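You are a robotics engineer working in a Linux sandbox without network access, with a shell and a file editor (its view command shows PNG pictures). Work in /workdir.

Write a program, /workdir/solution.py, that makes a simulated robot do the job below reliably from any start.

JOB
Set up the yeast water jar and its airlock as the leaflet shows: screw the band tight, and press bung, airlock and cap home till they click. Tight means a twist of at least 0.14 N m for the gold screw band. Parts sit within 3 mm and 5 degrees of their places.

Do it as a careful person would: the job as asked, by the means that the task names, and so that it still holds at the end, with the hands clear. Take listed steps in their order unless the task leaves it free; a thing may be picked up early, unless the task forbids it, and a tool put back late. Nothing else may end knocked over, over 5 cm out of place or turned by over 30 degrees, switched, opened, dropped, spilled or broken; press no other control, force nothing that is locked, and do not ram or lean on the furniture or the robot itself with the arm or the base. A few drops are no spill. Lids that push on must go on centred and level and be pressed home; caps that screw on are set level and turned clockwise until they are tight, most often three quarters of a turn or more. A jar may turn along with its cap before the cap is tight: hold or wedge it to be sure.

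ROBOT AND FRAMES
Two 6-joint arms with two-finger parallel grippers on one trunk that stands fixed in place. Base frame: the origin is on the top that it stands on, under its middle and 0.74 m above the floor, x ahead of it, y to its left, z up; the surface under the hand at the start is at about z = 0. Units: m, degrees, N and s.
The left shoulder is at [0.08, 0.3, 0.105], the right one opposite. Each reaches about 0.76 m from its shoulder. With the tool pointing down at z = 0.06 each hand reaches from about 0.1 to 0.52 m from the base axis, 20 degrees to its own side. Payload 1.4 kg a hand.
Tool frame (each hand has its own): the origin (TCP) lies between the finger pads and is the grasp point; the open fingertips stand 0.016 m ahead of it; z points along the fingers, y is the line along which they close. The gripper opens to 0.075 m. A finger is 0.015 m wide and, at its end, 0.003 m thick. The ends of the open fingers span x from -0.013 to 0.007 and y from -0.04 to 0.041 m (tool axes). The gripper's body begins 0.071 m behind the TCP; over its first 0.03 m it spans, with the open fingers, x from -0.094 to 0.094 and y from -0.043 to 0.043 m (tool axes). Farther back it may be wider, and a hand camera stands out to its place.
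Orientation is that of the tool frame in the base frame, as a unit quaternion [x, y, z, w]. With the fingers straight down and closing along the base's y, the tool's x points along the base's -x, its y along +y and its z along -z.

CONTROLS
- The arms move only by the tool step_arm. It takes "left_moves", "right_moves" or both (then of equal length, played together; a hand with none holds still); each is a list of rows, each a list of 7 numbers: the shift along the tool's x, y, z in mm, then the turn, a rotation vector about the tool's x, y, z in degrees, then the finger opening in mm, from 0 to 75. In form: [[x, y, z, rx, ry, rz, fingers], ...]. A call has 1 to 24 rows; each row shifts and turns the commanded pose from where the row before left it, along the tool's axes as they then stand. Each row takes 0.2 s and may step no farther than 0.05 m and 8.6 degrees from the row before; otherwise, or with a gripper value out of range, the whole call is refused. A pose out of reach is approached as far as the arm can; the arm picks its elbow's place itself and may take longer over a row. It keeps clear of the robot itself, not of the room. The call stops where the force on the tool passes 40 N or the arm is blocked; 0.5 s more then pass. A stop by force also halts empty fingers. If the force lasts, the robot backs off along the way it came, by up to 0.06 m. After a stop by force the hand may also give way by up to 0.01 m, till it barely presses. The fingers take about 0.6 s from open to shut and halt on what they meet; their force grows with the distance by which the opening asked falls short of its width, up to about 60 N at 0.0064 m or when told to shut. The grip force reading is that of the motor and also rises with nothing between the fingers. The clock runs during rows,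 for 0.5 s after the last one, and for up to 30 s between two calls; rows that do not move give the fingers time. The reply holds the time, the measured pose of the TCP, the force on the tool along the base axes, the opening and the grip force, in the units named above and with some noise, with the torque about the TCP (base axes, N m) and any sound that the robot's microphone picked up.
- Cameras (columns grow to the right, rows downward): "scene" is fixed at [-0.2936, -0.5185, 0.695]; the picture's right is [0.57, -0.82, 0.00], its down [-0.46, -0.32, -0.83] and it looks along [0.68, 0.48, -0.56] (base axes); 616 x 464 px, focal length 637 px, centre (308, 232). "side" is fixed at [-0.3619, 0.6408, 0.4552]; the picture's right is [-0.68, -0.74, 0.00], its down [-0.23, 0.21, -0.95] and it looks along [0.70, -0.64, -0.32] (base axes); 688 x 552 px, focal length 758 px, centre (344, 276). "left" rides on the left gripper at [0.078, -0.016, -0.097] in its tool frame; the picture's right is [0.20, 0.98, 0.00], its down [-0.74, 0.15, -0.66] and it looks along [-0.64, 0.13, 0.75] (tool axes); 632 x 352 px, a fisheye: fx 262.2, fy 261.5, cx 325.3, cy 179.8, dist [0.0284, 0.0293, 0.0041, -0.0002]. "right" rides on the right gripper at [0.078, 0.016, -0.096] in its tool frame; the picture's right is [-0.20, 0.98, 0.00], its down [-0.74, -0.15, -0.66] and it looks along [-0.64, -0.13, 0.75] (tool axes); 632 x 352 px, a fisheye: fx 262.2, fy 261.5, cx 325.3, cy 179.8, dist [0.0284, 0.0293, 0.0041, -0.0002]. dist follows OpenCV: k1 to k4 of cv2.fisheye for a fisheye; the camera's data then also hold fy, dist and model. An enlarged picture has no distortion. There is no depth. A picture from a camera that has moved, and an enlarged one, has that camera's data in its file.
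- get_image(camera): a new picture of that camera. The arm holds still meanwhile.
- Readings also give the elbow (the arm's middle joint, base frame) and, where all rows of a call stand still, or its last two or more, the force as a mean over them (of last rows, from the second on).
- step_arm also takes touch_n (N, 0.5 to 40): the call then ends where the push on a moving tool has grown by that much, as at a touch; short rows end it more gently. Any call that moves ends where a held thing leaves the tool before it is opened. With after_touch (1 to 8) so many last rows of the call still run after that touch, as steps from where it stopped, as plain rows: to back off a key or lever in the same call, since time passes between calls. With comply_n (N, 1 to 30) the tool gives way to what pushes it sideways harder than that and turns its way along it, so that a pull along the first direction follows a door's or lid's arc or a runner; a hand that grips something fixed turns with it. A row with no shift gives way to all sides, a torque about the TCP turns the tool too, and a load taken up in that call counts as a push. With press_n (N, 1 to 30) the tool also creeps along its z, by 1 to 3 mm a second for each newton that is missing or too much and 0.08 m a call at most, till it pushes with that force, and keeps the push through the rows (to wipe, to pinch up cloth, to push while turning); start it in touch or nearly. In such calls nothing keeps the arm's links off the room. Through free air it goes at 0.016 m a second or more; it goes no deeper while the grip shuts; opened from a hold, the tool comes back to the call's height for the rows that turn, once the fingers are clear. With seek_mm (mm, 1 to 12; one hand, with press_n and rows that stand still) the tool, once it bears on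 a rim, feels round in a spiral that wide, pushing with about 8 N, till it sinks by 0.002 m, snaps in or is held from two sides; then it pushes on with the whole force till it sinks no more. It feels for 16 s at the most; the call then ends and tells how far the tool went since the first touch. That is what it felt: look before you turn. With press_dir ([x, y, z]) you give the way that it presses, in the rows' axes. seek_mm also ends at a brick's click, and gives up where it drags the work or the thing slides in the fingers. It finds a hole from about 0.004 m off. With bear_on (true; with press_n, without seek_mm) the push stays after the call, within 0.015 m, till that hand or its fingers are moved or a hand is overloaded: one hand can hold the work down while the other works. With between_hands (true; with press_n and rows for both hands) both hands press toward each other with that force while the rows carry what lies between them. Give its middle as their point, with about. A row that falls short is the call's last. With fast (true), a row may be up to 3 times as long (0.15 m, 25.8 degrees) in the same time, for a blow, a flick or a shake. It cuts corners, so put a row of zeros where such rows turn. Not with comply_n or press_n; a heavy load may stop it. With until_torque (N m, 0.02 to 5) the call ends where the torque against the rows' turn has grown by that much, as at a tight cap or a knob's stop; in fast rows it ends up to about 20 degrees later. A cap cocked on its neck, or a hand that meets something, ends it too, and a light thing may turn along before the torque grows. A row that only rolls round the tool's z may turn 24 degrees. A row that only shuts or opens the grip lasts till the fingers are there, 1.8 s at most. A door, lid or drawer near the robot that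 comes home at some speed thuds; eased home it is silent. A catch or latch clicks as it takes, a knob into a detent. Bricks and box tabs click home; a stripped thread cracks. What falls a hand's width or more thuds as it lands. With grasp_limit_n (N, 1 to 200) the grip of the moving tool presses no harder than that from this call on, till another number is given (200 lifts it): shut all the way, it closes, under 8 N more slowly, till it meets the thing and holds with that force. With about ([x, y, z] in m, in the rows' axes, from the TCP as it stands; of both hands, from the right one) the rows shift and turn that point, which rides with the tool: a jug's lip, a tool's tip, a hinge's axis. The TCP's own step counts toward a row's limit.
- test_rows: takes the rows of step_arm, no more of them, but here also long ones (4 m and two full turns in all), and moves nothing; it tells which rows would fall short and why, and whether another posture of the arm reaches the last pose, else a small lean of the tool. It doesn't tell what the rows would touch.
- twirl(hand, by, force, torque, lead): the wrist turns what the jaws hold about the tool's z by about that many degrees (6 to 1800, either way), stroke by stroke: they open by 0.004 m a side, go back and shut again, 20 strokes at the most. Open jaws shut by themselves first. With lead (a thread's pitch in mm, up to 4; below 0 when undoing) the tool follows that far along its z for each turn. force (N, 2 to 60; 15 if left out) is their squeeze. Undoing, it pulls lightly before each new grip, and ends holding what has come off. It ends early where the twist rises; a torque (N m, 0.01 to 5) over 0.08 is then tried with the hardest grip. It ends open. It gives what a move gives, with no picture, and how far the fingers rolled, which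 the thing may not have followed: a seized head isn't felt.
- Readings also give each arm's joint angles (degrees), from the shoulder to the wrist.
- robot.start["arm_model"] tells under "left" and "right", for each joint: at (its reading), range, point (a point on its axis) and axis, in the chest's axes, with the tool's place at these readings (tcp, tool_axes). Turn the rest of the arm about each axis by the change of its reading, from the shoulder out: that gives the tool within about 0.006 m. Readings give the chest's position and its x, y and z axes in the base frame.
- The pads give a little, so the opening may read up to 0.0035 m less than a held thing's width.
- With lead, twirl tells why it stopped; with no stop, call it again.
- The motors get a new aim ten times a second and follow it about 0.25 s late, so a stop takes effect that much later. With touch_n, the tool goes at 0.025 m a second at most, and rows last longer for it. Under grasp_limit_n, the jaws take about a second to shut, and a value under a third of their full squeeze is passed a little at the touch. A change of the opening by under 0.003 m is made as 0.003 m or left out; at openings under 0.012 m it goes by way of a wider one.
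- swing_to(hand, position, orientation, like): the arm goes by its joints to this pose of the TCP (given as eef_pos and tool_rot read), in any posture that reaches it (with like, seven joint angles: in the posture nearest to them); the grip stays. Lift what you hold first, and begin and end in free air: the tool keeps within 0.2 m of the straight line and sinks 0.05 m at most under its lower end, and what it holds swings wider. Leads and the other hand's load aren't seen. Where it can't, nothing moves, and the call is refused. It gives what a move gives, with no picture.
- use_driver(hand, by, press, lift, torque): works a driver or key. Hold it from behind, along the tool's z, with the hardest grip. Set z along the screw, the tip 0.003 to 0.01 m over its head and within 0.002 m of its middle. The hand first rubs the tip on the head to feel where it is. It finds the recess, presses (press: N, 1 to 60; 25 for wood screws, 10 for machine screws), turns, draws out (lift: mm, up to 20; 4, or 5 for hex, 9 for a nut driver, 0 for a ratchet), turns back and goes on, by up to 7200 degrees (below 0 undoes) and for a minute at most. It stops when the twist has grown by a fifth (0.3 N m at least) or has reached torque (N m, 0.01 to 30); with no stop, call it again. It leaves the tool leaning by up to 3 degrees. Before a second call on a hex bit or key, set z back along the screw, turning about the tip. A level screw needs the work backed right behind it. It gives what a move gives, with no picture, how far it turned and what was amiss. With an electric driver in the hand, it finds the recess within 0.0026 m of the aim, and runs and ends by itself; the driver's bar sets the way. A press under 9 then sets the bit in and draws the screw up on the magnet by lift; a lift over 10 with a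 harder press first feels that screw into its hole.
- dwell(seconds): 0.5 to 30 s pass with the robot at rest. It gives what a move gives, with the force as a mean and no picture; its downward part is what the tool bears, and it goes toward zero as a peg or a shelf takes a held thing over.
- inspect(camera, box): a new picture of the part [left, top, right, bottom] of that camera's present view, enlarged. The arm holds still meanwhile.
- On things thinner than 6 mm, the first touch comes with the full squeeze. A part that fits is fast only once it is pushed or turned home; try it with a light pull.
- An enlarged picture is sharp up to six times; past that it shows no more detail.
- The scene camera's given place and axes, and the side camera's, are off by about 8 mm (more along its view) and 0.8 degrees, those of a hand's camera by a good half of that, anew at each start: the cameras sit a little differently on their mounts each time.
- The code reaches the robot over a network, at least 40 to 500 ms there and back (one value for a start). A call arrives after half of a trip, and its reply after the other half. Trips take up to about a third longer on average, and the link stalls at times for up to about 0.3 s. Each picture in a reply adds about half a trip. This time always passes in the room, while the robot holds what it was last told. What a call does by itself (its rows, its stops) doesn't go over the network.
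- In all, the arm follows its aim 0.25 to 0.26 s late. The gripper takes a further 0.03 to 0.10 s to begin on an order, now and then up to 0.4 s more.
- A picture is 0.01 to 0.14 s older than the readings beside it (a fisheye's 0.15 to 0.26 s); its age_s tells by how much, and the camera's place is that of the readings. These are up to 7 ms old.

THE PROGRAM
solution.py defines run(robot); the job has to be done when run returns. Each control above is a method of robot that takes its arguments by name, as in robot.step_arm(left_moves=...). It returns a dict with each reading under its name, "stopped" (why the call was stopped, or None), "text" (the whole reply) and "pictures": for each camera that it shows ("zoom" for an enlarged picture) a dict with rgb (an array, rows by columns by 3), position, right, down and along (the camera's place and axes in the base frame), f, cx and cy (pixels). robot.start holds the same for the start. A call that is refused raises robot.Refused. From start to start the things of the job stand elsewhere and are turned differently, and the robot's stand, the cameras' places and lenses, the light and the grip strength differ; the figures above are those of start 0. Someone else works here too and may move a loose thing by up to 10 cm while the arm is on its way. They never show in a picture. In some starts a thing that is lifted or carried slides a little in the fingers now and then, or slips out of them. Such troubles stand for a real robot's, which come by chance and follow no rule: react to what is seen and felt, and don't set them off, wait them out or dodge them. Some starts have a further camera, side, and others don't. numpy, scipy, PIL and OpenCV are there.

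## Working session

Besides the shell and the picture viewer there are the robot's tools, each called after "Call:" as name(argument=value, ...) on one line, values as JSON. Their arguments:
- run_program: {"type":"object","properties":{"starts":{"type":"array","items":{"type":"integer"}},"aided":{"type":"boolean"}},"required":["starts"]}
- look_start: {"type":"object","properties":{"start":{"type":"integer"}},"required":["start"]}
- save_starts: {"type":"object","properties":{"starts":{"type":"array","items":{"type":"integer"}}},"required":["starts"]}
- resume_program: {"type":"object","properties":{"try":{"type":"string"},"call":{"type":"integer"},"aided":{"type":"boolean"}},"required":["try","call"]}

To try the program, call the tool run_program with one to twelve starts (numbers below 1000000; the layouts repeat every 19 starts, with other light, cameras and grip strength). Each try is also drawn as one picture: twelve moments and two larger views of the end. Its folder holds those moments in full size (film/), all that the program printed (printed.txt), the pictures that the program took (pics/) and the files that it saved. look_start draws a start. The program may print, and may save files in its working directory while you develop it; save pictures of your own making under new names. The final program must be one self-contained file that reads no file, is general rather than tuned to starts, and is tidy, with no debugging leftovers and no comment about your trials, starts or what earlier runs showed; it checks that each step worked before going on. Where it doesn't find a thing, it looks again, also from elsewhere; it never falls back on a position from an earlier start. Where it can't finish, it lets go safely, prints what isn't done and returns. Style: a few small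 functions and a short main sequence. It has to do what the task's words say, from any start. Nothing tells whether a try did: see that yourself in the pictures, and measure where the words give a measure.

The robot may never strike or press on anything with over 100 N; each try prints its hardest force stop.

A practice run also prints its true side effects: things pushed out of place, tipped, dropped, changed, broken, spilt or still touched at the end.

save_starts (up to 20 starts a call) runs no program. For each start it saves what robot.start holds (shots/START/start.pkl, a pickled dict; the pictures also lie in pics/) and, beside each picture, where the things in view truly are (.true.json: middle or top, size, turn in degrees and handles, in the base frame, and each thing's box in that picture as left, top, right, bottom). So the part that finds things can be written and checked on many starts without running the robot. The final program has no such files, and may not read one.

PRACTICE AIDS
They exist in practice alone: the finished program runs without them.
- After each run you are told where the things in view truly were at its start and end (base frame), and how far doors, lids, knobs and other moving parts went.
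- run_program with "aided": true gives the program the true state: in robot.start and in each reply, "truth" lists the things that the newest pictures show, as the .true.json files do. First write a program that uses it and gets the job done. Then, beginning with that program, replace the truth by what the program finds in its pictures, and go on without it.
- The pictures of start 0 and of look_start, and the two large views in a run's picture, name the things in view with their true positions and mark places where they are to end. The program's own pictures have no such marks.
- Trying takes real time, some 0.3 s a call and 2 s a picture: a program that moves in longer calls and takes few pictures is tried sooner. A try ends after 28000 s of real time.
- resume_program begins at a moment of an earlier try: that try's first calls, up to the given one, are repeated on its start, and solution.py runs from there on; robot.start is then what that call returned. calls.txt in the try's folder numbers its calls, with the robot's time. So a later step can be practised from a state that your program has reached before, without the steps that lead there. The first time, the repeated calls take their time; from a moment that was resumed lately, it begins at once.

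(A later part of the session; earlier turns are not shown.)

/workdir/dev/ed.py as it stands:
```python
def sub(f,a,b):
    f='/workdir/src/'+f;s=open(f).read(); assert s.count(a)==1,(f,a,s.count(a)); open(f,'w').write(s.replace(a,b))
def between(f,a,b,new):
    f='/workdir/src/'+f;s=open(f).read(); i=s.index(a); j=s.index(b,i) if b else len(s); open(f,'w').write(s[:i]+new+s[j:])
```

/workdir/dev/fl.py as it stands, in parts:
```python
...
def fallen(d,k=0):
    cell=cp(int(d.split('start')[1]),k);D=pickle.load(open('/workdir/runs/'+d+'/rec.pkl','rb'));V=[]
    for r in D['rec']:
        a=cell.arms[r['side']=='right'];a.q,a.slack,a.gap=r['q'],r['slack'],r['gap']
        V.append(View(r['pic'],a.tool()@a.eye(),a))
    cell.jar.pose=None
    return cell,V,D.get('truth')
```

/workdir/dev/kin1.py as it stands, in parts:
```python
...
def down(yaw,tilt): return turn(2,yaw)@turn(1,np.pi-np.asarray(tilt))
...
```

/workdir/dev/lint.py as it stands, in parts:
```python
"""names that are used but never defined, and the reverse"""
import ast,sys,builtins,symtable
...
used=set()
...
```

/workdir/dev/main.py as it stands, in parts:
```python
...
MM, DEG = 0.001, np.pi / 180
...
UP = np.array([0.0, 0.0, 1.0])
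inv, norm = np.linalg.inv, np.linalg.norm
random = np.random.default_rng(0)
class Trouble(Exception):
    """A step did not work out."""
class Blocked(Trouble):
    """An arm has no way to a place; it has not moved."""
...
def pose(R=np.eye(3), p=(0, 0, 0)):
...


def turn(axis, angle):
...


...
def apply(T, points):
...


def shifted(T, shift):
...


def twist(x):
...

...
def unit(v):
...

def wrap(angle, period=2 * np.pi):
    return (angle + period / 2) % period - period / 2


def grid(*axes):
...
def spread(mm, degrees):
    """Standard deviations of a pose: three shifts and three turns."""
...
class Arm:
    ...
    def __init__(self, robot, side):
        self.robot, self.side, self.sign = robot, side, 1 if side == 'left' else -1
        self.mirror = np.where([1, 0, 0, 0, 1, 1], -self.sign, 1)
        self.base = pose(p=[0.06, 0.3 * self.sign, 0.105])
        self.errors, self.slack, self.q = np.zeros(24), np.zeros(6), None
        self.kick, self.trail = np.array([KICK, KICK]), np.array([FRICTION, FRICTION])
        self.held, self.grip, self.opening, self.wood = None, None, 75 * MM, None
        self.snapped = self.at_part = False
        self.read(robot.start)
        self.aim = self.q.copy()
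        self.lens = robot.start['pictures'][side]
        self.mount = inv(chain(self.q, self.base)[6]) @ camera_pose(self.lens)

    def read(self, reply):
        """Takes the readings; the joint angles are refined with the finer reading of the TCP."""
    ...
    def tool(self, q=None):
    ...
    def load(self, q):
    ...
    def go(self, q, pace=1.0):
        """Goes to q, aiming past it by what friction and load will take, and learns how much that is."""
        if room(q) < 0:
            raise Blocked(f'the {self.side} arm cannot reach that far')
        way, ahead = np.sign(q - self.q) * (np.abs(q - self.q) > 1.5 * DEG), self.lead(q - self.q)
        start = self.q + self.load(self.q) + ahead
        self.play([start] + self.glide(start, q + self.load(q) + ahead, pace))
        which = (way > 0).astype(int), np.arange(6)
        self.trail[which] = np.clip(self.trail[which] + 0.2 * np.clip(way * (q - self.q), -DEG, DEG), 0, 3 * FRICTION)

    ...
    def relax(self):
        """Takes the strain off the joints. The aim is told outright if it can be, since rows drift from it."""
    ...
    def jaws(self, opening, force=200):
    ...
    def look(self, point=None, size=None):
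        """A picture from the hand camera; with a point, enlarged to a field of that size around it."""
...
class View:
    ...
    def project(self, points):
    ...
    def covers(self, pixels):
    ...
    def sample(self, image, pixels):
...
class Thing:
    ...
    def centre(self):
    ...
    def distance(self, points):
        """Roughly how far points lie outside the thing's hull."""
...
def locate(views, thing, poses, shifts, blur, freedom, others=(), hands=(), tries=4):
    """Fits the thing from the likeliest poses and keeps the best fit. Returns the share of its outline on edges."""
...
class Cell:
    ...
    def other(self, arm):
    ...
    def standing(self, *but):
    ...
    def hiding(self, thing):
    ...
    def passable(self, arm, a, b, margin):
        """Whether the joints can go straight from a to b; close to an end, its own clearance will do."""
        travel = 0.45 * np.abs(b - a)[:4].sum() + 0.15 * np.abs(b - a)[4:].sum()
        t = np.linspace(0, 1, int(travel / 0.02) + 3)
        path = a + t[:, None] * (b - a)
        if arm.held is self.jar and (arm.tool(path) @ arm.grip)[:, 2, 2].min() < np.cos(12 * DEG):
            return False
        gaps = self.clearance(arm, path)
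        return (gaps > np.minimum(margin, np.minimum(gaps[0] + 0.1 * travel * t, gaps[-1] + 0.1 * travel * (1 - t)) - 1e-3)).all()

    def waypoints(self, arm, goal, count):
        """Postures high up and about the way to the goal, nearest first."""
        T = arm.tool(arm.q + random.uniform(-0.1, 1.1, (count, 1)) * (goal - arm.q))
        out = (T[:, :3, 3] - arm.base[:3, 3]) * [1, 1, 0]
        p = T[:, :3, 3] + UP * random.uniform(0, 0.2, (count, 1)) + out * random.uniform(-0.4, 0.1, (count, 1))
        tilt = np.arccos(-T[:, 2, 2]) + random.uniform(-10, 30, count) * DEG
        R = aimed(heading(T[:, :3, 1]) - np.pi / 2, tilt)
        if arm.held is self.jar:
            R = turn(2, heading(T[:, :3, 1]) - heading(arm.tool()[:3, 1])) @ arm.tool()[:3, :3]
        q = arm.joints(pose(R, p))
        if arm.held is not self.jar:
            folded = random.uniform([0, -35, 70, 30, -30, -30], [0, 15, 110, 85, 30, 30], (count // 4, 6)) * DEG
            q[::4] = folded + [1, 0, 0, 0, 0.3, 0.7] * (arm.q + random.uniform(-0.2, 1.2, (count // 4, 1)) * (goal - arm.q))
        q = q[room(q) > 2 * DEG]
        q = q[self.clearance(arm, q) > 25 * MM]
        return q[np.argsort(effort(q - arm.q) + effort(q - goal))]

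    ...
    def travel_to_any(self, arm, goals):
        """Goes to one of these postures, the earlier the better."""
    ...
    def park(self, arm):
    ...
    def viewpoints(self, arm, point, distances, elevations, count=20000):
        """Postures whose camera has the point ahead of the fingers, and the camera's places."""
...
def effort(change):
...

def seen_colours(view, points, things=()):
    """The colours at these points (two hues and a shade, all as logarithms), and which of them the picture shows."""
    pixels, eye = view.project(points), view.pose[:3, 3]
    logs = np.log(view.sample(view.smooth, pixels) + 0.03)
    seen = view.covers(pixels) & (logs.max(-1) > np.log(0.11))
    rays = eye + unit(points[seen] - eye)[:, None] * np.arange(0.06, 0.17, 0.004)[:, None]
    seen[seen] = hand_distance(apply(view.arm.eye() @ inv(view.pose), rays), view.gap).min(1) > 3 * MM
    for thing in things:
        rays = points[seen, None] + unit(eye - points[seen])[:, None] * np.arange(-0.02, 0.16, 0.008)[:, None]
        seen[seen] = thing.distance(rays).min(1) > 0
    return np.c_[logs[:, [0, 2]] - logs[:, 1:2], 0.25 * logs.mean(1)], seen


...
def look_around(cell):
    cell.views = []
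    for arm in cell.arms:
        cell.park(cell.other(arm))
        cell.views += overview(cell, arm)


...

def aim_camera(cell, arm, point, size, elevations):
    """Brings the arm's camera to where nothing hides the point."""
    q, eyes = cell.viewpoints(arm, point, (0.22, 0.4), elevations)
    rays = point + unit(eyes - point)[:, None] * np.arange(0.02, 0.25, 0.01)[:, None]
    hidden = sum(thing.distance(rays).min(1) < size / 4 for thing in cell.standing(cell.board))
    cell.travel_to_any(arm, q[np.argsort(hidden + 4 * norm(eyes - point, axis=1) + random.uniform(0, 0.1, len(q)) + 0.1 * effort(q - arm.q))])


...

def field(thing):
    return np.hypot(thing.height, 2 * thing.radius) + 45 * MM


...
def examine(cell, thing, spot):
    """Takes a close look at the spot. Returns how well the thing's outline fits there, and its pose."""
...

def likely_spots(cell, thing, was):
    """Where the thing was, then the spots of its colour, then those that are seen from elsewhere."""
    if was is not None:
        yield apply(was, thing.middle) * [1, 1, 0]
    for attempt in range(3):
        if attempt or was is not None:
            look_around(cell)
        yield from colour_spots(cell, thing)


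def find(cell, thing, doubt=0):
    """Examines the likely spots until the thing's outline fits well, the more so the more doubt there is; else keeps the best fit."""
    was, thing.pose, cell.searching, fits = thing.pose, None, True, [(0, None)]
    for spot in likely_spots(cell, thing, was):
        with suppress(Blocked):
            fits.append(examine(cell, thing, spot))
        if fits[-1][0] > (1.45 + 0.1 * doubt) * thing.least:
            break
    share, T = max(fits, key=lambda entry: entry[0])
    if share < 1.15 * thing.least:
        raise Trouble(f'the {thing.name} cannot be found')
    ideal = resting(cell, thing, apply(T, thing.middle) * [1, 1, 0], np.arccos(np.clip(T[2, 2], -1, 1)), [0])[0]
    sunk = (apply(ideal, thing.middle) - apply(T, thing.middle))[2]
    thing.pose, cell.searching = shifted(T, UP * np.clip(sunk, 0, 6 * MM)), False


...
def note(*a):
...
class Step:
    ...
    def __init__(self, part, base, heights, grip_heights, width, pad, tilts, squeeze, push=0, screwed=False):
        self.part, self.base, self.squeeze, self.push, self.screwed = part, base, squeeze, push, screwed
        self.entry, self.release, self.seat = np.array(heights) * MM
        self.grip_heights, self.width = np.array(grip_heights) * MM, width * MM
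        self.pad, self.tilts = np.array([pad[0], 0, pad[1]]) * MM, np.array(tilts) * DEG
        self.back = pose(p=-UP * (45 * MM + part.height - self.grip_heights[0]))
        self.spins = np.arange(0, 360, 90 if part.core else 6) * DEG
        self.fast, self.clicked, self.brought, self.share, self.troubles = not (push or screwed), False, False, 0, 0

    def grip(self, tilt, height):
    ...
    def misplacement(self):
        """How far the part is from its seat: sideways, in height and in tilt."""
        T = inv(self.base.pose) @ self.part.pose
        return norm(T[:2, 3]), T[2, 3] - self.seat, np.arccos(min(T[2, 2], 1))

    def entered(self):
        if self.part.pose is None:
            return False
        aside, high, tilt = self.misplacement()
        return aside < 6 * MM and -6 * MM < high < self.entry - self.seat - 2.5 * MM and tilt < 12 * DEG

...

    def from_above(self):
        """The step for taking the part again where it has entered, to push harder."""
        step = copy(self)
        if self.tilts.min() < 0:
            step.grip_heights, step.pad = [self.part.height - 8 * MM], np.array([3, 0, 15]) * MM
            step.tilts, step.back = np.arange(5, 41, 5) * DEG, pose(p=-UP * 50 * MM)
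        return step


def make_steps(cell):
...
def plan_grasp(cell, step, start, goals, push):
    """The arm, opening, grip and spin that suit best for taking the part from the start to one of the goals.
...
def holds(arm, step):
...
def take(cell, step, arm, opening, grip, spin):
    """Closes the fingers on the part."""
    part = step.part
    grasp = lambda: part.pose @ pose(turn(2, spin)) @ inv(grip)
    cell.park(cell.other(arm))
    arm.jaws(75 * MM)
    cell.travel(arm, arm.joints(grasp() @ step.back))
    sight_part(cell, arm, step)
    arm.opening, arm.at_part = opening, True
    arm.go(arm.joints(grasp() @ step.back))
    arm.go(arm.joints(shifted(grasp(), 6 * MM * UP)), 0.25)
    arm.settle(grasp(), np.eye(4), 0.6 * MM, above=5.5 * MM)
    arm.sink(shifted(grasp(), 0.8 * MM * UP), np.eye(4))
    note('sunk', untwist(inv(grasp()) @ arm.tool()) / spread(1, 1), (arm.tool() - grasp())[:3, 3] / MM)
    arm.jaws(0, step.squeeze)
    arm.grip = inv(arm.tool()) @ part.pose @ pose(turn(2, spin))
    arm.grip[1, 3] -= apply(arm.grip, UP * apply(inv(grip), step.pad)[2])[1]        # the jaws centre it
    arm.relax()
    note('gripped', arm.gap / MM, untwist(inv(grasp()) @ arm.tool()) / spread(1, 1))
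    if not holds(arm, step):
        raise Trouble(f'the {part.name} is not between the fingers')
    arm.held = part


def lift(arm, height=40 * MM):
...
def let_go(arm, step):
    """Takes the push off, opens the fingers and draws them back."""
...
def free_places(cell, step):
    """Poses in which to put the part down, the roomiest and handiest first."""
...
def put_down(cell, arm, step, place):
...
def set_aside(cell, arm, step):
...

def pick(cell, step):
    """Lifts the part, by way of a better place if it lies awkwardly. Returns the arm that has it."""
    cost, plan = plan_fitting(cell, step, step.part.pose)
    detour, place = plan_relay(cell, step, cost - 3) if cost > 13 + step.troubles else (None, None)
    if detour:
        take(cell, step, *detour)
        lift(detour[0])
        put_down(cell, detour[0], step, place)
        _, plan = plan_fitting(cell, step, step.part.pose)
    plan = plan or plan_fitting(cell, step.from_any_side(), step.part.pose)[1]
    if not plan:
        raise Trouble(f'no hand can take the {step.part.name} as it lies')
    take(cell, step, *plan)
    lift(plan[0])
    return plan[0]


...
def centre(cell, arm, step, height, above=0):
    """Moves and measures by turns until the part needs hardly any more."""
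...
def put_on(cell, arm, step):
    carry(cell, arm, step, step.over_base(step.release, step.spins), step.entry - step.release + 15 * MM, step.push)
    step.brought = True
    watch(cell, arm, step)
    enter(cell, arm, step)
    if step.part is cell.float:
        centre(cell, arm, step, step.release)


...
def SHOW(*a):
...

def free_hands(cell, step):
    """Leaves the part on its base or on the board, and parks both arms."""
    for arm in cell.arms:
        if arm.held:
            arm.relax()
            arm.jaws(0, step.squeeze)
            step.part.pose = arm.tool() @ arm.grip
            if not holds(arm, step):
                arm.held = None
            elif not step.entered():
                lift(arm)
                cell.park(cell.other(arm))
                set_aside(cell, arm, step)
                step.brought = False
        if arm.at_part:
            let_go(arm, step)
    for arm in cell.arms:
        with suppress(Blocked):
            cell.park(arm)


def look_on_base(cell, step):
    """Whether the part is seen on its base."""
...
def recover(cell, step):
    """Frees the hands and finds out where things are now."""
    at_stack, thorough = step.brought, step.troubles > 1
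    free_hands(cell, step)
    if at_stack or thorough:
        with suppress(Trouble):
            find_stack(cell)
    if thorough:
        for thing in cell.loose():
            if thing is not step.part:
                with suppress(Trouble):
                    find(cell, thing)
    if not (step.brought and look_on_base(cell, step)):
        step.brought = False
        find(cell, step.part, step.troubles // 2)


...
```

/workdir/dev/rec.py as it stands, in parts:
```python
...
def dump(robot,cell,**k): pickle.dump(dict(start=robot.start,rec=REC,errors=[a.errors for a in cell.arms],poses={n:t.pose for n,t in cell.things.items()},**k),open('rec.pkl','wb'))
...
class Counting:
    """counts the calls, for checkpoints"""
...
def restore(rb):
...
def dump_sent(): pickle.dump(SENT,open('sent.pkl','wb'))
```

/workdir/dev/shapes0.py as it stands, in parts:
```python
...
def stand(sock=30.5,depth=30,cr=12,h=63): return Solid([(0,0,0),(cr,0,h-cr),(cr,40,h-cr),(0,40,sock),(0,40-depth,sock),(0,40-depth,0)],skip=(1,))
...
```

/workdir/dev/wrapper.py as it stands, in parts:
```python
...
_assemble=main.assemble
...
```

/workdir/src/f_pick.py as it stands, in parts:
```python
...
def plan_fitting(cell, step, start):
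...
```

```bash
cd /workdir/dev; cat > p1.py <<'E'
from ed import *
# arm
sub('b_arm.py',"self.held, self.grip, self.opening, self.wood = None, None, 75 * MM, None","self.held, self.hold, self.grip, self.opening, self.wood = None, None, None, 75 * MM, None")
sub('b_arm.py',"""        which = (way > 0).astype(int), np.arange(6)
        self.trail""","""        if self.held and self.gap < self.hold.width - 8 * MM:
            raise Trouble(f'the {self.held.name} has slid in the fingers')
        which = (way > 0).astype(int), np.arange(6)
        self.trail""")
# tilt rule
sub('d_cell.py',"""        if arm.held is self.jar and (arm.tool(path) @ arm.grip)[:, 2, 2].min() < np.cos(12 * DEG):
            return False
""","""        if arm.held is self.jar:
            tilts = tilt_of(arm.tool(path) @ arm.grip)
            if tilts.max() > tilts[0] + 12 * DEG:
                return False
""")
sub('a_geom.py',"""def wrap(angle""","""def tilt_of(T):
    return np.arccos(np.clip(T[..., 2, 2], -1, 1))


def wrap(angle""")
sub('e_find.py',"np.arccos(np.clip(T[2, 2], -1, 1)), [0])[0]","tilt_of(T), [0])[0]")
sub('f_pick.py',"T[2, 3] - self.seat, np.arccos(min(T[2, 2], 1))","T[2, 3] - self.seat, tilt_of(T)")
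# colours
sub('e_find.py','''def seen_colours(view, points, things=()):
    """The colours at these points (two hues and a shade, all as logarithms), and which of them the picture shows."""
    pixels, eye = view.project(points), view.pose[:3, 3]
    logs = np.log(view.sample(view.smooth, pixels) + 0.03)
    seen = view.covers(pixels) & (logs.max(-1) > np.log(0.11))
''','''def log_colours(rgb):
    """Two hues and a shade."""
    logs = np.log(rgb + 0.03)
    return np.concatenate([logs[..., [0, 2]] - logs[..., 1:2], 0.25 * logs.mean(-1, keepdims=True)], -1)


def seen_colours(view, points, things=()):
    """The colours at these points, and which of them the picture shows."""
    pixels, eye = view.project(points), view.pose[:3, 3]
    rgb = view.sample(view.smooth, pixels)
    seen = view.covers(pixels) & (rgb.max(-1) > 0.08)
''')
sub('e_find.py',"return np.c_[logs[:, [0, 2]] - logs[:, 1:2], 0.25 * logs.mean(1)], seen","return log_colours(rgb), seen")
between('e_find.py','def aim_camera','def field','''def aim_camera(cell, arm, point, size, elevations, earlier=()):
    """Brings the arm's camera to where nothing hides the point, away from the earlier views."""
    q, eyes = cell.viewpoints(arm, point, (0.22, 0.4), elevations)
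    rays = point + unit(eyes - point)[:, None] * np.arange(0.02, 0.25, 0.01)[:, None]
    cost = sum(thing.distance(rays).min(1) < size / 4 for thing in cell.standing(cell.board)) + 4 * norm(eyes - point, axis=1)
    cost += sum((unit(eyes - point) @ unit(view.pose[:3, 3] - point)) ** 6 for view in earlier)
    cell.travel_to_any(arm, q[np.argsort(cost + random.uniform(0, 0.1, len(q)) + 0.1 * effort(q - arm.q))])


def close_view(cell, point, size, earlier=()):
    """An enlarged picture of the point, from the nearest arm that can see it or else from the one that has looked less."""
    for arm in sorted(cell.arms, key=lambda arm: norm(arm.base[:3, 3] - point) + 0.2 * sum(view.arm is arm for view in earlier)):
        with suppress(Blocked):
            cell.park(cell.other(arm))
            aim_camera(cell, arm, point, size, (35, 75), earlier)
            return arm.look(point, size)
    raise Blocked('no camera can get a close view')


''')
sub('e_find.py','def likely_spots','''def patch_contrast(image, corners):
    """How much brighter the image is within the corners' hull than around it."""
    mask = np.zeros(image.shape, np.uint8)
    for label, size in [(1, 1.3), (2, 1.0)]:
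        hull = cv2.convexHull((16 * (corners.mean(0) + size * (corners - corners.mean(0))) - 8).astype(np.int32))
        cv2.fillConvexPoly(mask, hull, label, shift=4)
    means = np.bincount(mask.ravel(), image.ravel(), 3) / (np.bincount(mask.ravel(), minlength=3) + 10)
    return means[2] - means[1]


def find_liquid(views, point):
    """The pose near the point at which the jar's contents best cover the amber in the pictures, and how well they do."""
    hues = [log_colours(cv2.resize(view.smooth, None, fx=0.25, fy=0.25, interpolation=cv2.INTER_AREA)) - view.arm.wood for view in views]
    ambers = [np.exp(-(((hue - [0.22, -0.2, -0.22]) / [0.28, 0.33, 0.11]) ** 2).sum(-1)) for hue in hues]
    places = point * [1, 1, 0] + random.uniform([-0.1, -0.1, 0.03], [0.1, 0.1, 0.11], (2000, 3))
    poses, block = pose(Rotation.from_quat(random.normal(size=(2000, 4))).as_matrix(), places), grid([-24, 24], [-24, 24], [-43, 43]) * MM
    for size in np.geomspace(20, 1.5, 12):
        scores = np.mean([[patch_contrast(amber, corners / 4) for corners in view.project(apply(poses, block))]
                          for view, amber in zip(views, ambers)], 0)
        best = poses[np.argsort(-scores)[:30]]
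        poses = np.array([*best, *[T @ twist(random.normal(size=6) * spread(size / 1.5, size)) for T in best for _ in range(10)]])
    return best[0], scores.max()


def examine_jar(cell, jar, spot):
    """Like examine, but from several sides, for a jar that may have fallen in any way."""
    views, point, fits = [], spot + 60 * MM * UP, []
    try:
        for size in (0.32, 0.32, 0.24, 0.24, 0.24):
            jar.pose = pose(p=point * [1, 1, 0] + 50 * MM * UP)         # keeps the arms clear of it
            views.append(close_view(cell, point, size, views))
            if len(views) > 1:
                liquid, score = find_liquid(views[-4:], point)
                point = liquid[:3, 3]
                note('liquid', point / MM, score)
                if score < 0.2:
                    return 0, None
        for end in (0, np.pi):
            poses = liquid @ pose(turn(0, end) @ turn(2, np.arange(0, 90, 15) * DEG)) @ pose(p=-45.5 * MM * UP)
            share = locate(views[2:], jar, poses, grid(*[np.arange(-6, 7, 2)] * 3) * MM, 2, spread(5, 6), cell.hiding(jar))
            fits.append((share * np.interp(tilt_of(jar.pose) / DEG, [95, 105, 180], [1, 0.9, 0.6]) * min(score / 0.35, 1), jar.pose))
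            note('jar', share, jar.centre() / MM, tilt_of(jar.pose) / DEG)
            SHOW(views[2:], [jar], cell)
        return max(fits, key=lambda entry: entry[0])
    finally:
        jar.pose = None


def likely_spots''')
sub('e_find.py',"""    for spot in likely_spots(cell, thing, was):
        with suppress(Blocked):
            fits.append(examine(cell, thing, spot))""","""    look = examine_jar if thing is cell.jar and (was is not None or doubt) else examine
    for spot in likely_spots(cell, thing, was):
        with suppress(Blocked):
            fits.append(look(cell, thing, spot))""")
sub('f_pick.py','''    def from_above(self):''','''    def by_neck(self):
        """The step for holding the jar when it has fallen over or slid down."""
        step = copy(self)
        step.grip_heights, step.width, step.squeeze, step.back = [117 * MM], 46.8 * MM, 60, pose(p=-UP * 55 * MM)
        step.pad, step.tilts, step.spins = np.array([0, 0, 7]) * MM, np.arange(-50, 111, 10) * DEG, np.arange(0, 360, 6) * DEG
        return step

    def from_above(self):''')
sub('f_pick.py',"""    arm.held = part
""","""    arm.held, arm.hold = part, step
""")
sub('f_pick.py','''def pick(cell, step):
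    """Lifts the part, by way of a better place if it lies awkwardly. Returns the arm that has it."""
''','''def stand_up(cell, step):
    """Takes the fallen jar by its neck and stands it on the board."""
    hold = step.by_neck()
    plans = [(*plan_grasp(cell, hold, cell.jar.pose, place @ pose(turn(2, hold.spins)), 0), place) for place in free_places(cell, hold)]
    _, plan, place = min(plans, key=lambda entry: entry[0])
    if not plan:
        raise Trouble('no hand can take the jar as it lies')
    take(cell, hold, *plan)
    lift(plan[0])
    put_down(cell, plan[0], hold, place)
    find(cell, cell.jar)


def pick(cell, step):
    """Lifts the part, by way of a better place if it lies awkwardly. Returns the arm that has it."""
    while step.part is cell.jar and tilt_of(step.part.pose) > 8 * DEG:
        stand_up(cell, step)
''')
between('h_main.py','def free_hands','    for arm in cell.arms:\n        with suppress(Blocked)','''def free_hands(cell, step):
    """Leaves the part on its base or on the board, and parks both arms."""
    for arm in cell.arms:
        if arm.held:
            arm.relax()
            arm.jaws(0, arm.hold.squeeze)
            slid = arm.held is cell.jar and not holds(arm, step)
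            if slid and arm.hold is step:
                arm.hold = step.by_neck()
                arm.grip = arm.grip @ pose(p=UP * (step.grip_heights[0] - arm.hold.grip_heights[0]))
            step.part.pose = arm.tool() @ arm.grip
            if not holds(arm, arm.hold):
                arm.held = None
            elif slid or not step.entered():
                lift(arm)
                cell.park(cell.other(arm))
                set_aside(cell, arm, arm.hold)
                step.brought = False
        if arm.at_part:
            let_go(arm, step)
''')
E
python3 p1.py; ../build.sh; python3 lint.py main.py
```

```text
unused globals {'run'}
```

```bash
cd /workdir/dev; cat > p2.py <<'E'
from ed import *
sub('f_pick.py',"""    while step.part is cell.jar and tilt_of(step.part.pose) > 8 * DEG:
        stand_up(cell, step)
""","""    if fallen(cell, step):
        stand_up(cell, step)
""")
sub('f_pick.py',"""    find(cell, cell.jar)

""","""    find(cell, cell.jar)
    if fallen(cell, step):
        raise Trouble('the jar has fallen over again')

""")
sub('f_pick.py','def stand_up(','''def fallen(cell, step):
    return step.part is cell.jar and tilt_of(cell.jar.pose) > 8 * DEG


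def stand_up(''')
sub('f_pick.py',"self.fast, self.clicked, self.brought, self.share, self.troubles = not (push or screwed), False, False, 0, 0","self.fast, self.clicked, self.share, self.troubles = not (push or screwed), False, 0, 0")
sub('f_pick.py','''    def entered(self):
        if self.part.pose is None:
            return False
''','''    def near_base(self):
        return self.part.pose is not None and self.misplacement()[0] < 50 * MM

    def entered(self):
        if not self.near_base():
            return False
''')
sub('g_place.py',"    step.brought = True\n","")
sub('h_main.py',"                step.brought = False\n        if arm.at_part","        if arm.at_part")
sub('h_main.py',"at_stack, thorough = step.brought, step.troubles > 1","at_stack, thorough = step.near_base(), step.troubles % 3 == 2")
sub('h_main.py',"""    if not (step.brought and look_on_base(cell, step)):
        step.brought = False
""","""    if step.part is cell.jar or not (step.near_base() and look_on_base(cell, step)):
""")
E
python3 p2.py; ../build.sh; python3 lint.py main.py; grep -n brought main.py; cat > x_rescue.py <<'E'
exec(open('/workdir/dev/wrapper.py').read().split('def run(robot)')[0])
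def run(robot):
    robot=Counting(robot);shutil.copy('/workdir/dev/main.py','main_used.py')
    cell,k=restore(robot)
    for a in cell.arms: a.aim=a.q.copy();a.held=a.hold=None;a.opening=.075;a.relax()
    step=make_steps(cell)[0];step.troubles=1
    cell.jar.pose=shifted(cell.stand.pose,[.02,.02,.055])
    try:
        recover(cell,step)
        print(_assemble(cell,step));free_hands(cell,step)
    finally: dump_sent();dump(robot,cell)
E
cp x_rescue.py ../solution.py
```

```text
unused globals {'run'}
```

Call:
resume_program(try="034_start178", call=133, aided=true)

```text
start 178: the program ran to its end; ended at 589 s after 193 calls; force stops 0; side effects: none; picture: runs/037_start178/film.png
truly, at the start (base frame, m): blue jar stand middle [0.364, 0.012, 0.032], turned -177.0 degrees; yeast water jar middle [0.502, 0.127, 0.075], turned -21.0 degrees; green-rimmed raisin strainer middle [0.252, 0.116, 0.027], turned 25.0 degrees; white lid disc middle [0.31, 0.23, 0.022], turned -90.0 degrees; yellow float middle [0.273, -0.288, 0.03], turned -22.0 degrees; gold screw band middle [0.388, 0.269, 0.022], turned 37.0 degrees; rubber bung middle [0.218, -0.321, 0.024], turned 129.0 degrees; clear airlock middle [0.504, -0.125, 0.031], turned 103.0 degrees; blue vent cap middle [0.458, -0.275, 0.018], turned 28.0 degrees; airlock rest middle [0.41, -0.195, 0.023], turned -90.0 degrees; airlock leaflet middle [0.646, -0.256, 0.133], turned -90.0 degrees; airlock board middle [0.37, -0.03, 0.006], turned -90.0 degrees; dark trug handle middle [0.425, 0.59, 0.008], turned -90.0 degrees; trug middle [0.592, 0.57, 0.065], turned -89.0 degrees; napkin middle [0.548, -0.666, 0.026], its own corners [[0.475, -0.594, 0.001], [0.531, -0.718, 0.001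], [0.5, -0.759, 0.01], [0.69, -0.6, 0.003]], 23% lying open
truly, at the end (base frame, m): blue jar stand middle [0.364, 0.012, 0.032], turned -177.0 degrees; yeast water jar middle [0.363, 0.012, 0.087], turned -87.0 degrees; green-rimmed raisin strainer middle [0.252, 0.116, 0.027], turned 25.0 degrees; white lid disc middle [0.31, 0.23, 0.022], turned -90.0 degrees; yellow float middle [0.273, -0.288, 0.03], turned -22.0 degrees; gold screw band middle [0.388, 0.269, 0.022], turned 37.0 degrees; rubber bung middle [0.218, -0.321, 0.024], turned 129.0 degrees; clear airlock middle [0.504, -0.125, 0.031], turned 103.0 degrees; blue vent cap middle [0.458, -0.275, 0.018], turned 28.0 degrees; dark trug handle middle [0.425, 0.59, 0.008], turned -90.0 degrees; airlock rest middle [0.41, -0.195, 0.023], turned -90.0 degrees; trug middle [0.592, 0.57, 0.065], turned -89.0 degrees; napkin middle [0.548, -0.666, 0.026], its own corners [[0.475, -0.594, 0.001], [0.531, -0.718, 0.001], [0.5, -0.759, 0.01], [0.69, -0.6, 0.003]], 23% lying open
True
```

```bash
cd /workdir; cut -c1-220 runs/037_start178/log.txt
```

```text
restore /workdir/cp/178_220.40.pkl 264.0
spot stand [366.14  20.26] [0.66]
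spot stand [338.  34.] [0.77]
   truth stand [364.  12.  32.] 0 believed [365.64  20.82  32.04] 0.16
stand moved [-0.5   0.64  0.    0.    0.    0.17]
liquid [367.23  -1.02  84.03] 0.41
liquid [366.43   6.39  78.81] 0.39
liquid [366.01   8.69  76.92] 0.42
liquid [364.62   7.69  77.65] 0.4
jar 0.47 [367.79  -6.84  81.77] 71.08
  -> show00
jar 0.38 [364.84  27.05  70.6 ] 109.45
  -> show01
   truth jar [365. -15.  82.] 71 believed [367.79  -6.84  81.77] 71.08
plan jar 3.95 right 62.8 30.0 117.0 0
plan jar 3.97 right 62.8 50.0 117.0 0
plan jar 3.16 right 62.8 50.0 117.0 0
plan jar 3.97 right 62.8 60.0 117.0 0
plan jar 3.1 right 62.8 30.0 117.0 0
plan jar 2.88 right 62.8 50.0 117.0 0
pregrasp 0.56 [-1.32 -0.18 -0.39 -1.18 -0.14 -1.49] [ 20.88 -24.12 146.83   4.49 -15.39  84.69] 0.75
  -> show02
sunk [ 0.43 -0.55  0.07  1.21  0.24 -0.39] [-0.48  0.19 -0.47]
gripped 46.7 [ 0.18  2.03  0.29  0.6   0.19 -0.37]
liquid [ 353.87 -387.85   59.03] 0.41
liquid [ 351.38 -388.24   62.24] 0.4
liquid [ 352.57 -388.56   61.11] 0.44
liquid [ 353.51 -387.64   61.15] 0.36
jar 0.46 [ 352.7  -388.88   44.61] 179.32
  -> show03
jar 0.54 [ 352.81 -388.36   79.08] 1.12
  -> show04
   truth jar [ 342. -395.   75.] 0 believed [ 352.81 -388.36   79.08] 1.12
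plan jar 3.99 right 73.6 25.0 80.0 0
pregrasp 0.55 [-0.05  0.38  0.47 -0.3  -0.17  0.53] [-25.27  -8.88 100.96  70.87 -14.21 -34.19] 1.0
  -> show05
sunk [ 0.64 -0.12  1.22 -0.25  0.47  0.02] [-0.03 -0.16 -1.38]
gripped 57.8 [ 0.67 -0.11  1.22 -0.25  0.48  0.02]
 gauge right [ 0.01 -0.03 -0.1 ] [0.69]
 gauge left [-0.26  0.03 -0.27] [0.83]
 rough 0.54 0.53
 refine [0.54 0.76] on base [ 0.76  0.72 57.83 -0.24 -0.56  1.48]
  -> show06
 measure [ 0.72 -0.02 -0.5  -0.15 -0.2   0.77] 57.8
 gauge right [-0.09 -0.26  0.14] [0.7]
 gauge left [-0.13  0.38  0.5 ] [0.75]
 refine [0.51 0.73] on base [-0.45  1.06 46.3   0.5  -0.8  -0.22]
  -> show07
 measure [-0.97  0.13  0.38  0.14  0.09 -0.24] 57.8
 gauge right [-0.01 -0.31  0.13] [0.7]
 gauge left [0.   0.36 0.53] [0.78]
 refine [0.49 0.74] on base [ 1.46  0.26 44.64  0.33 -1.21  0.1 ]
  -> show08
 measure [ 1.2  -0.04 -1.69  0.02 -0.26  0.26] 57.8
 gauge right [-0.03 -0.05  0.34] [0.69]
 gauge left [0.13 0.44 0.78] [0.75]
 refine [0.53 0.72] on base [ 0.01  0.44 48.19  0.54 -1.09  0.02]
  -> show09
 measure [-0.09  0.03  2.08 -0.06  0.06 -0.02] 57.8
dip [ 0.22 -0.4  37.42] 40.0 [-0.3  0.2 -3.5]
bear 0 12.5 [-0.47 -0.52 13.76 -0.49 -0.04 -0.07] [1.  2.1 1.4] 57.8 14.43 False
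 gauge right [-0.6  -0.03 -0.04] [0.71]
 gauge left [-0.    0.16  0.31] [0.83]
 refine [0.54 0.76] on base [-0.05 -0.17 12.27 -0.34 -0.28  1.42]
  -> show10
 measure [ 0.39  0.34 -1.55  0.09 -0.18  1.49] 57.8
 gauge right [-0.03 -0.37  0.3 ] [0.66]
 gauge left [-0.02  0.15  0.26] [0.81]
 refine [0.54 0.73] on base [-0.53  0.02 12.06  0.06 -0.1  -0.  ]
  -> show11
check jar [ 0.53 -0.44  0.12] True True
   truth stand [364.  12.  32.] 0 believed [366.14  20.25  32.  ] 0.0
   truth jar [363.  12.  87.] 0 believed [365.5   20.16  87.06] 0.12
```

View /workdir/runs/037_start178/film.png

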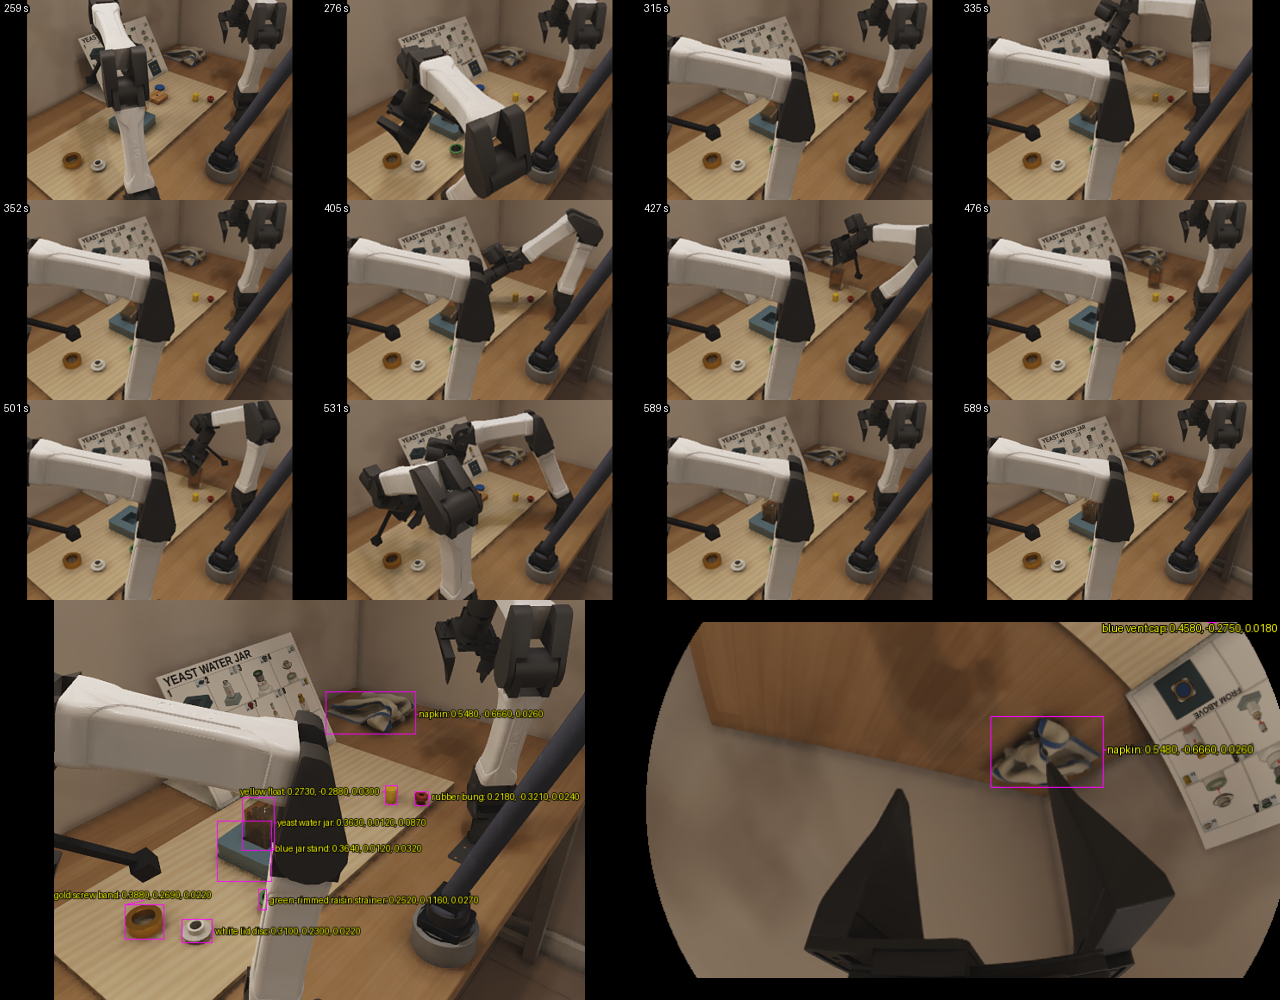

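```bash
cd /workdir/dev; cat > p3.py <<'E'
from ed import *
between('f_pick.py',"    plans = [(*plan_grasp(cell, hold, cell.jar.pose","    if not plan:\n        raise Trouble('no hand can take the jar as","""    plans = [(*plan_grasp(cell, hold, cell.jar.pose, place @ pose(turn(2, hold.spins)), 0), place) for place in free_places(cell, hold)]
    _, plan, place = min(plans, key=lambda entry: entry[0] + plan_fitting(cell, step, entry[2])[0] + 5 * norm(entry[2] - cell.stand.pose, axis=0)[3])
""")
E
grep -n "CHECKPOINT\|plan jar\|gripped" ../runs/034_start189/log.txt | head -5; python3 sl.py 189 306 345 2>&1 | cut -c1-220 | head -40; awk '$2>305 && $2<350' ../runs/034_start189/calls.txt | tr '\n' ';'
```

```text
36:CHECKPOINT jar call 138 t 306.4
37:plan jar 1.59 left 73.6 30.0 80.0 0
41:gripped 57.8 [ 1.91 -0.01  2.49 -0.57  0.96  0.19]
168:plan jar inf
169:plan jar 2.23 left 73.6 25.0 80.0 0
309.7 r go travel 11 [ 235 -477  246] [-44.1 -11.4  86.9  80.3   2.3   1.8] [ 0.1 -0.9  0.4  1.4  1.   0.7] [2 0 1] 0.0749 
310.7 l take pick 1 [240 476 252] [ 43.7 -11.2  85.6  80.3  -1.8  -3.8] [ 0.1  0.1  0.6 -0.6 -0.4 -0.4] [1 0 2] 0.0749 
315.3 l go travel 19 [387  67 180] [-37.1  10.2  83.6  55.6  -9.1 -20. ] [-0.2  1.2 -1.3 -1.1 -1.  -0.6] [-2  2 -1] 0.0749 
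319.5 l go take 2 [387  66 177] [-37.4  10.7  83.6  55.7  -9.3 -19.5] [-0.4  1.3 -1.5  1.3 -0.4  0.5] [-1  2  0] 0.0749 
322.3 l go take 10 [430  48 104] [-35.5  20.3  87.8  41.9  -8.  -17.3] [ 0.4  1.3  0.5 -1.1  0.5  0.5] [1 0 1] 0.0749 
323.7 l nudge settle 3 [432  49 102] [-35.5  20.7  87.7  41.7  -8.8 -17.9] [-0.   0.   0.1 -0.1 -0.1 -0.2] [ 1 -2  1] 0.0749 
325.4 l nudge settle 3 [432  50 102] [-35.5  20.7  87.7  41.7  -9.  -18.1] [-0.  -0.  -0.  -0.1 -0.1 -0.1] [0 0 0] 0.0749 
326.8 l nudge settle 3 [432  49 102] [-35.6  20.7  87.7  41.7  -9.1 -18.2] [ 0.1 -0.  -0.  -0.1  0.1 -0. ] [-1  0 -1] 0.0749 
328.2 l nudge settle 3 [433  49 103] [-35.5  20.7  87.7  41.4  -8.8 -18.2] [-0.1  0.  -0.   0.2 -0.2 -0. ] [1 0 0] 0.0749 
329.6 l nudge settle 3 [432  49 102] [-35.6  20.7  87.7  41.7  -8.8 -18.2] [ 0.1 -0.   0.  -0.1 -0.  -0. ] [-1  0  0] 0.0749 
330.6 l sink take 1 [431  49 102] [-35.6  20.7  87.7  41.7  -8.8 -18.2] [ 0.1  0.7 -0.   0.  -0.   0. ] [-2  1  0] 0.0749 
331.6 l sink take 1 [431  49 102] [-35.6  20.7  87.7  41.7  -8.8 -18.2] [ 0.1  1.1 -0.   0.   0.  -0. ] [ 0 -1  0] 0.0749 
332.7 l sink take 1 [431  48 101] [-35.7  20.9  87.7  41.7  -8.8 -18.2] [ 0.1  1.3  0.  -0.   0.  -0. ] [-1  0  0] 0.0749 
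333.8 l sink take 1 [431  48 101] [-35.7  20.9  87.8  41.6  -8.8 -18.2] [ 0.1  1.6 -0.1  0.1 -0.   0. ] [0 1 1] 0.0749 
334.7 l sink take 1 [431  48  98] [-35.6  21.2  87.8  41.6  -8.8 -18.2] [ 0.1  1.5 -0.1  0.1 -0.   0. ] [0 0 2] 0.0749 
335.7 l sink take 1 [431  49  95] [-35.6  21.6  87.8  41.6  -8.8 -18.2] [ 0.   1.3 -0.1  0.1 -0.   0. ] [-1  0  0] 0.0749 
337.3 l take pick 1 [431  49  94] [-35.6  21.8  87.8  41.7  -8.9 -18.2] [ 0.   1.1 -0.1  0.1  0.1  0. ] [-1  1  2] 0.0578 
340.1 l go withdraw 5 [431  50 130] [-35.5  21.7  79.5  50.2  -8.9 -18.1] [-0.  -1.7 -2.6 -0.1 -0.2  0.1] [-1  0 -6] 0.0578 
342.3 l go travel 5 [401  71 161] [-35.6  14.4  82.   55.9  -8.9 -18.1] [-0.1 -2.5  0.1 -0.3 -0.4 -0.3] [ 3 -3 -2] 0.0578 
138 306.4 s swing_to;139 309.7 s step_arm;140 310.7 s step_arm;141 315.3 s step_arm;142 316.3 s swing_to;143 316.6 s inspect;144 319.5 s step_arm;145 322.3 s step_arm;146 323.7 s step_arm;147 325.4 s step_arm;148 326.8 s step_arm;149 328.2 s step_arm;150 329.6 s step_arm;151 330.6 s step_arm;152 331.6 s step_arm;153 332.7 s step_arm;154 333.8 s step_arm;155 334.7 s step_arm;156 335.7 s step_arm;157 337.3 s step_arm;158 338.3 s swing_to;159 340.1 s step_arm;160 342.3 s step_arm;161 345.5 s step_arm;162 347.3 s step_arm;
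```

```bash
cd /workdir/dev; python3 sl.py 189 340 362 2>&1 | cut -c1-220 | head -12; sed -n 37,42p ../runs/034_start189/log.txt; grep -n "def stand_up" -A16 ../src/f_pick.py
```

```text
340.1 l go withdraw 5 [431  50 130] [-35.5  21.7  79.5  50.2  -8.9 -18.1] [-0.  -1.7 -2.6 -0.1 -0.2  0.1] [-1  0 -6] 0.0578 
342.3 l go travel 5 [401  71 161] [-35.6  14.4  82.   55.9  -8.9 -18.1] [-0.1 -2.5  0.1 -0.3 -0.4 -0.3] [ 3 -3 -2] 0.0578 
345.5 l go travel 9 [294   8 175] [-52.5   1.8  95.   50.   -5.4  -9.4] [-0.7 -1.1  1.2 -0.6  1.5 -0.4] [ 2 -2  3] 0.0475 
347.3 l go carry 5 [294   7 175] [-52.8   0.8  96.6  48.   -5.8 -10. ] [-0.8  1.5  2.3 -0.2  2.2 -2. ] [ 1  2 10] 0.0449 
351.5 r go travel 15 [ 241 -136  114] [ 26.9 -34.7 139.9  34.8 -18.4  17. ] [ 0.2 -0.3  0.8 -2.  -1.3  0.8] [2 0 0] 0.0749 
359.7 l go settle 6 [301   3 178] [-53.5  -8.7 111.5  29.   -8.5 -10.6] [-0.6  1.   2.3 -0.3  0.8 -0.1] [1 2 7] 0.0446 
361.9 l go settle 7 [301   2 178] [-53.5  -8.6 111.6  28.6  -8.4 -10.4] [-0.7  2.3  2.5  1.5  2.7  0.2] [0 4 8] 0.0446 
plan jar 1.59 left 73.6 30.0 80.0 0
pregrasp 0.53 [ 0.12  0.24 -2.32  0.32 -0.35  0.32] [-37.11  10.06  83.67  55.43  -9.34 -20.1 ] 1.0
  -> show00
sunk [ 1.01 -0.06  1.22 -0.51  0.74  0.16] [-0.26  0.02 -1.56]
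gripped 57.8 [ 1.91 -0.01  2.49 -0.57  0.96  0.19]
 gauge left [ 0.6   1.83 -1.07] [0.66]
246:def stand_up(cell, step):
247-    """Takes the fallen jar by its neck and stands it on the board."""
248-    hold = step.by_neck()
249-    plans = [(*plan_grasp(cell, hold, cell.jar.pose, place @ pose(turn(2, hold.spins)), 0), place) for place in free_places(cell, hold)]
250-    _, plan, place = min(plans, key=lambda entry: entry[0])
251-    if not plan:
252-        raise Trouble('no hand can take the jar as it lies')
253-    take(cell, hold, *plan)
254-    lift(plan[0])
255-    put_down(cell, plan[0], hold, place)
256-    find(cell, cell.jar)
257-    if fallen(cell, step):
258-        raise Trouble('the jar has fallen over again')
259-
260-
261-def pick(cell, step):
262-    """Lifts the part, by way of a better place if it lies awkwardly. Returns the arm that has it."""
```

```bash
cd /workdir/dev; cat > p3.py <<'E'
from ed import *
between('f_pick.py',"    hold = step.by_neck()\n    plans =","    if not plan:\n        raise Trouble('no hand can take the jar as","""    hold, options = step.by_neck(), [(np.inf, None, None)]
    for rank, place in enumerate(free_places(cell, hold)):
        cost, plan = plan_grasp(cell, hold, cell.jar.pose, place @ pose(turn(2, hold.spins)), 0)
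        options.append((cost + plan_fitting(cell, step, place)[0] + rank / 2, plan, place))
    _, plan, place = min(options, key=lambda entry: entry[0])
""")
E
python3 p3.py; ../build.sh; python3 lint.py main.py; cat > x_slid.py <<'E'
exec(open('/workdir/dev/wrapper.py').read().split('def run(robot)')[0])
def run(robot):
    robot=Counting(robot);shutil.copy('/workdir/dev/main.py','main_used.py')
    cell,k=restore(robot)
    step=make_steps(cell)[0];step.troubles=1
    S=pickle.load(open('/workdir/runs/034_start189/sent.pkl','rb'))
    last=[s for s in S if s['side']=='left' and np.abs(s['q']-cell.arms[0].q).max()<.3*DEG][0]
    for a in cell.arms: a.aim=a.q.copy();a.held=a.hold=None;a.opening=.075
    a=cell.arms[0];a.aim=last['aims'][-1];a.opening=0;a.held=cell.jar;a.hold=step;a.grip=step.grip(30*DEG,.08);a.at_part=True
    try:
        recover(cell,step)
        print(_assemble(cell,step));free_hands(cell,step)
    finally: dump_sent();dump(robot,cell)
E
cp x_slid.py ../solution.py
```

```text
unused globals {'run'}
```

Call:
resume_program(try="034_start189", call=161, aided=true)

```text
start 189: the program ran to its end; ended at 560 s after 112 calls; force stops 0; side effects: none; picture: runs/038_start189/film.png
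truly, at the start (base frame, m): blue jar stand middle [0.284, 0.014, 0.032], turned -135.0 degrees; yeast water jar middle [0.433, 0.05, 0.075], turned -109.0 degrees; green-rimmed raisin strainer middle [0.162, 0.205, 0.027], turned 35.0 degrees; white lid disc middle [0.26, 0.28, 0.022], turned -90.0 degrees; yellow float middle [0.129, 0.014, 0.012], turned 95.0 degrees; gold screw band middle [0.383, 0.282, 0.022], turned -90.0 degrees; rubber bung middle [0.221, -0.114, 0.024], turned 2.0 degrees; clear airlock middle [0.435, -0.28, 0.031], turned -117.0 degrees; blue vent cap middle [0.301, -0.244, 0.018], turned -23.0 degrees; airlock rest middle [0.36, -0.145, 0.023], turned -90.0 degrees; airlock leaflet middle [0.595, -0.22, 0.133], turned -90.0 degrees; airlock board middle [0.32, 0.02, 0.006], turned -90.0 degrees; napkin middle [0.498, -0.616, 0.026], its own corners [[0.425, -0.544, 0.001], [0.481, -0.668, 0.001], [0.45, -0.709, 0.01], [0.64, -0.55, 0.003]], 23% lying open; dark trug handle middle [0.375, 0.64, 0.008], turned -90.0 degrees; trug middle [0.542, 0.63, 0.065], turned -89.0 degrees
truly, at the end (base frame, m): blue jar stand middle [0.284, 0.014, 0.032], turned -135.0 degrees; yeast water jar middle [0.284, 0.014, 0.087], turned -133.0 degrees; green-rimmed raisin strainer middle [0.162, 0.205, 0.027], turned 35.0 degrees; white lid disc middle [0.26, 0.28, 0.022], turned -90.0 degrees; yellow float middle [0.129, 0.014, 0.012], turned 95.0 degrees; gold screw band middle [0.383, 0.282, 0.022], turned -90.0 degrees; rubber bung middle [0.221, -0.114, 0.024], turned 2.0 degrees; clear airlock middle [0.435, -0.28, 0.031], turned -117.0 degrees; blue vent cap middle [0.301, -0.244, 0.018], turned -23.0 degrees; dark trug handle middle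 [0.375, 0.64, 0.008], turned -90.0 degrees; napkin middle [0.498, -0.616, 0.026], its own corners [[0.425, -0.544, 0.001], [0.481, -0.668, 0.001], [0.45, -0.709, 0.01], [0.64, -0.55, 0.003]], 23% lying open; trug middle [0.542, 0.63, 0.065], turned -89.0 degrees; airlock rest middle [0.36, -0.145, 0.023], turned -90.0 degrees
True
```

```bash
cd /workdir; cut -c1-200 runs/038_start189/log.txt | head -40; cp dev/x_rescue.py solution.py
```

```text
restore /workdir/cp/189_306.40.pkl 345.5
liquid [384.86 128.5   56.89] 0.54
liquid [386.39 128.92  57.21] 0.52
liquid [386.58 128.78  56.93] 0.49
liquid [386.86 128.36  57.41] 0.49
jar 0.33 [387.05 127.92  37.86] 179.19
  -> show00
jar 0.5 [386.58 128.74  75.04] 0.5
  -> show01
   truth jar [385. 127.  75.] 0 believed [386.58 128.74  75.06] 0.5
plan jar 2.42 left 73.6 25.0 80.0 0
pregrasp 0.57 [ 0.53 -4.77 -2.8  -1.14 -0.05 -2.13] [-26.29   0.21  93.7   60.97   2.88   4.99] 1.0
  -> show02
sunk [-0.31  0.06 -0.3   0.2   0.56 -0.01] [ 0.15 -0.05  0.41]
gripped 58.6 [-0.33 -0.23 -0.19  0.3   0.56 -0.01]
 gauge left [ 0.58 -0.83 -0.06] [0.62]
 gauge right [ 0.65  0.32 -0.47] [0.74]
 rough 0.38 0.39
 refine [0.41 0.69] on base [-9.77 -2.27 49.61 -0.92  1.48 -0.48]
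  -> show03
 measure [-9.62 -2.12  0.03 -0.83  0.74 -0.68] 58.6
 gauge left [ 0.88 -0.61 -0.08] [0.64]
 gauge right [ 0.81  0.43 -0.64] [0.78]
 refine [0.41 0.72] on base [ 0.35 -2.01 45.88 -0.54 -0.46 -0.09]
  -> show04
 measure [-0.3  -1.74 -0.07 -0.2   0.43 -0.01] 58.6
 gauge left [ 0.78 -0.88  0.12] [0.62]
 gauge right [ 0.98  0.56 -0.65] [0.78]
 refine [0.36 0.71] on base [ 1.38  0.05 44.83  0.07 -0.71  1.62]
  -> show05
 measure [ 0.83  0.05 -0.5   0.17 -0.21  1.62] 58.6
 gauge left [ 0.45 -0.78  0.03] [0.6]
 gauge right [ 0.93  0.4  -0.62] [0.78]
 refine [0.38 0.7 ] on base [ 1.33 -0.07 47.9   0.   -0.12 -0.93]
  -> show06
 measure [ 0.29  0.45  0.38 -0.07  0.9  -1.02] 58.6
dip [-0.96 -0.21 37.28] 40.0 [-0.7  2.1 -1.3]
bear 0 12.5 [-2.08 -0.92 10.31 -0.18  0.94 -0.35] [ 1.1 -1.7 -2.2] 58.3 18.16 False
 gauge left [ 0.17 -1.1  -0.5 ] [0.6]
 gauge right [ 0.72  0.42 -0.61] [0.8]
```

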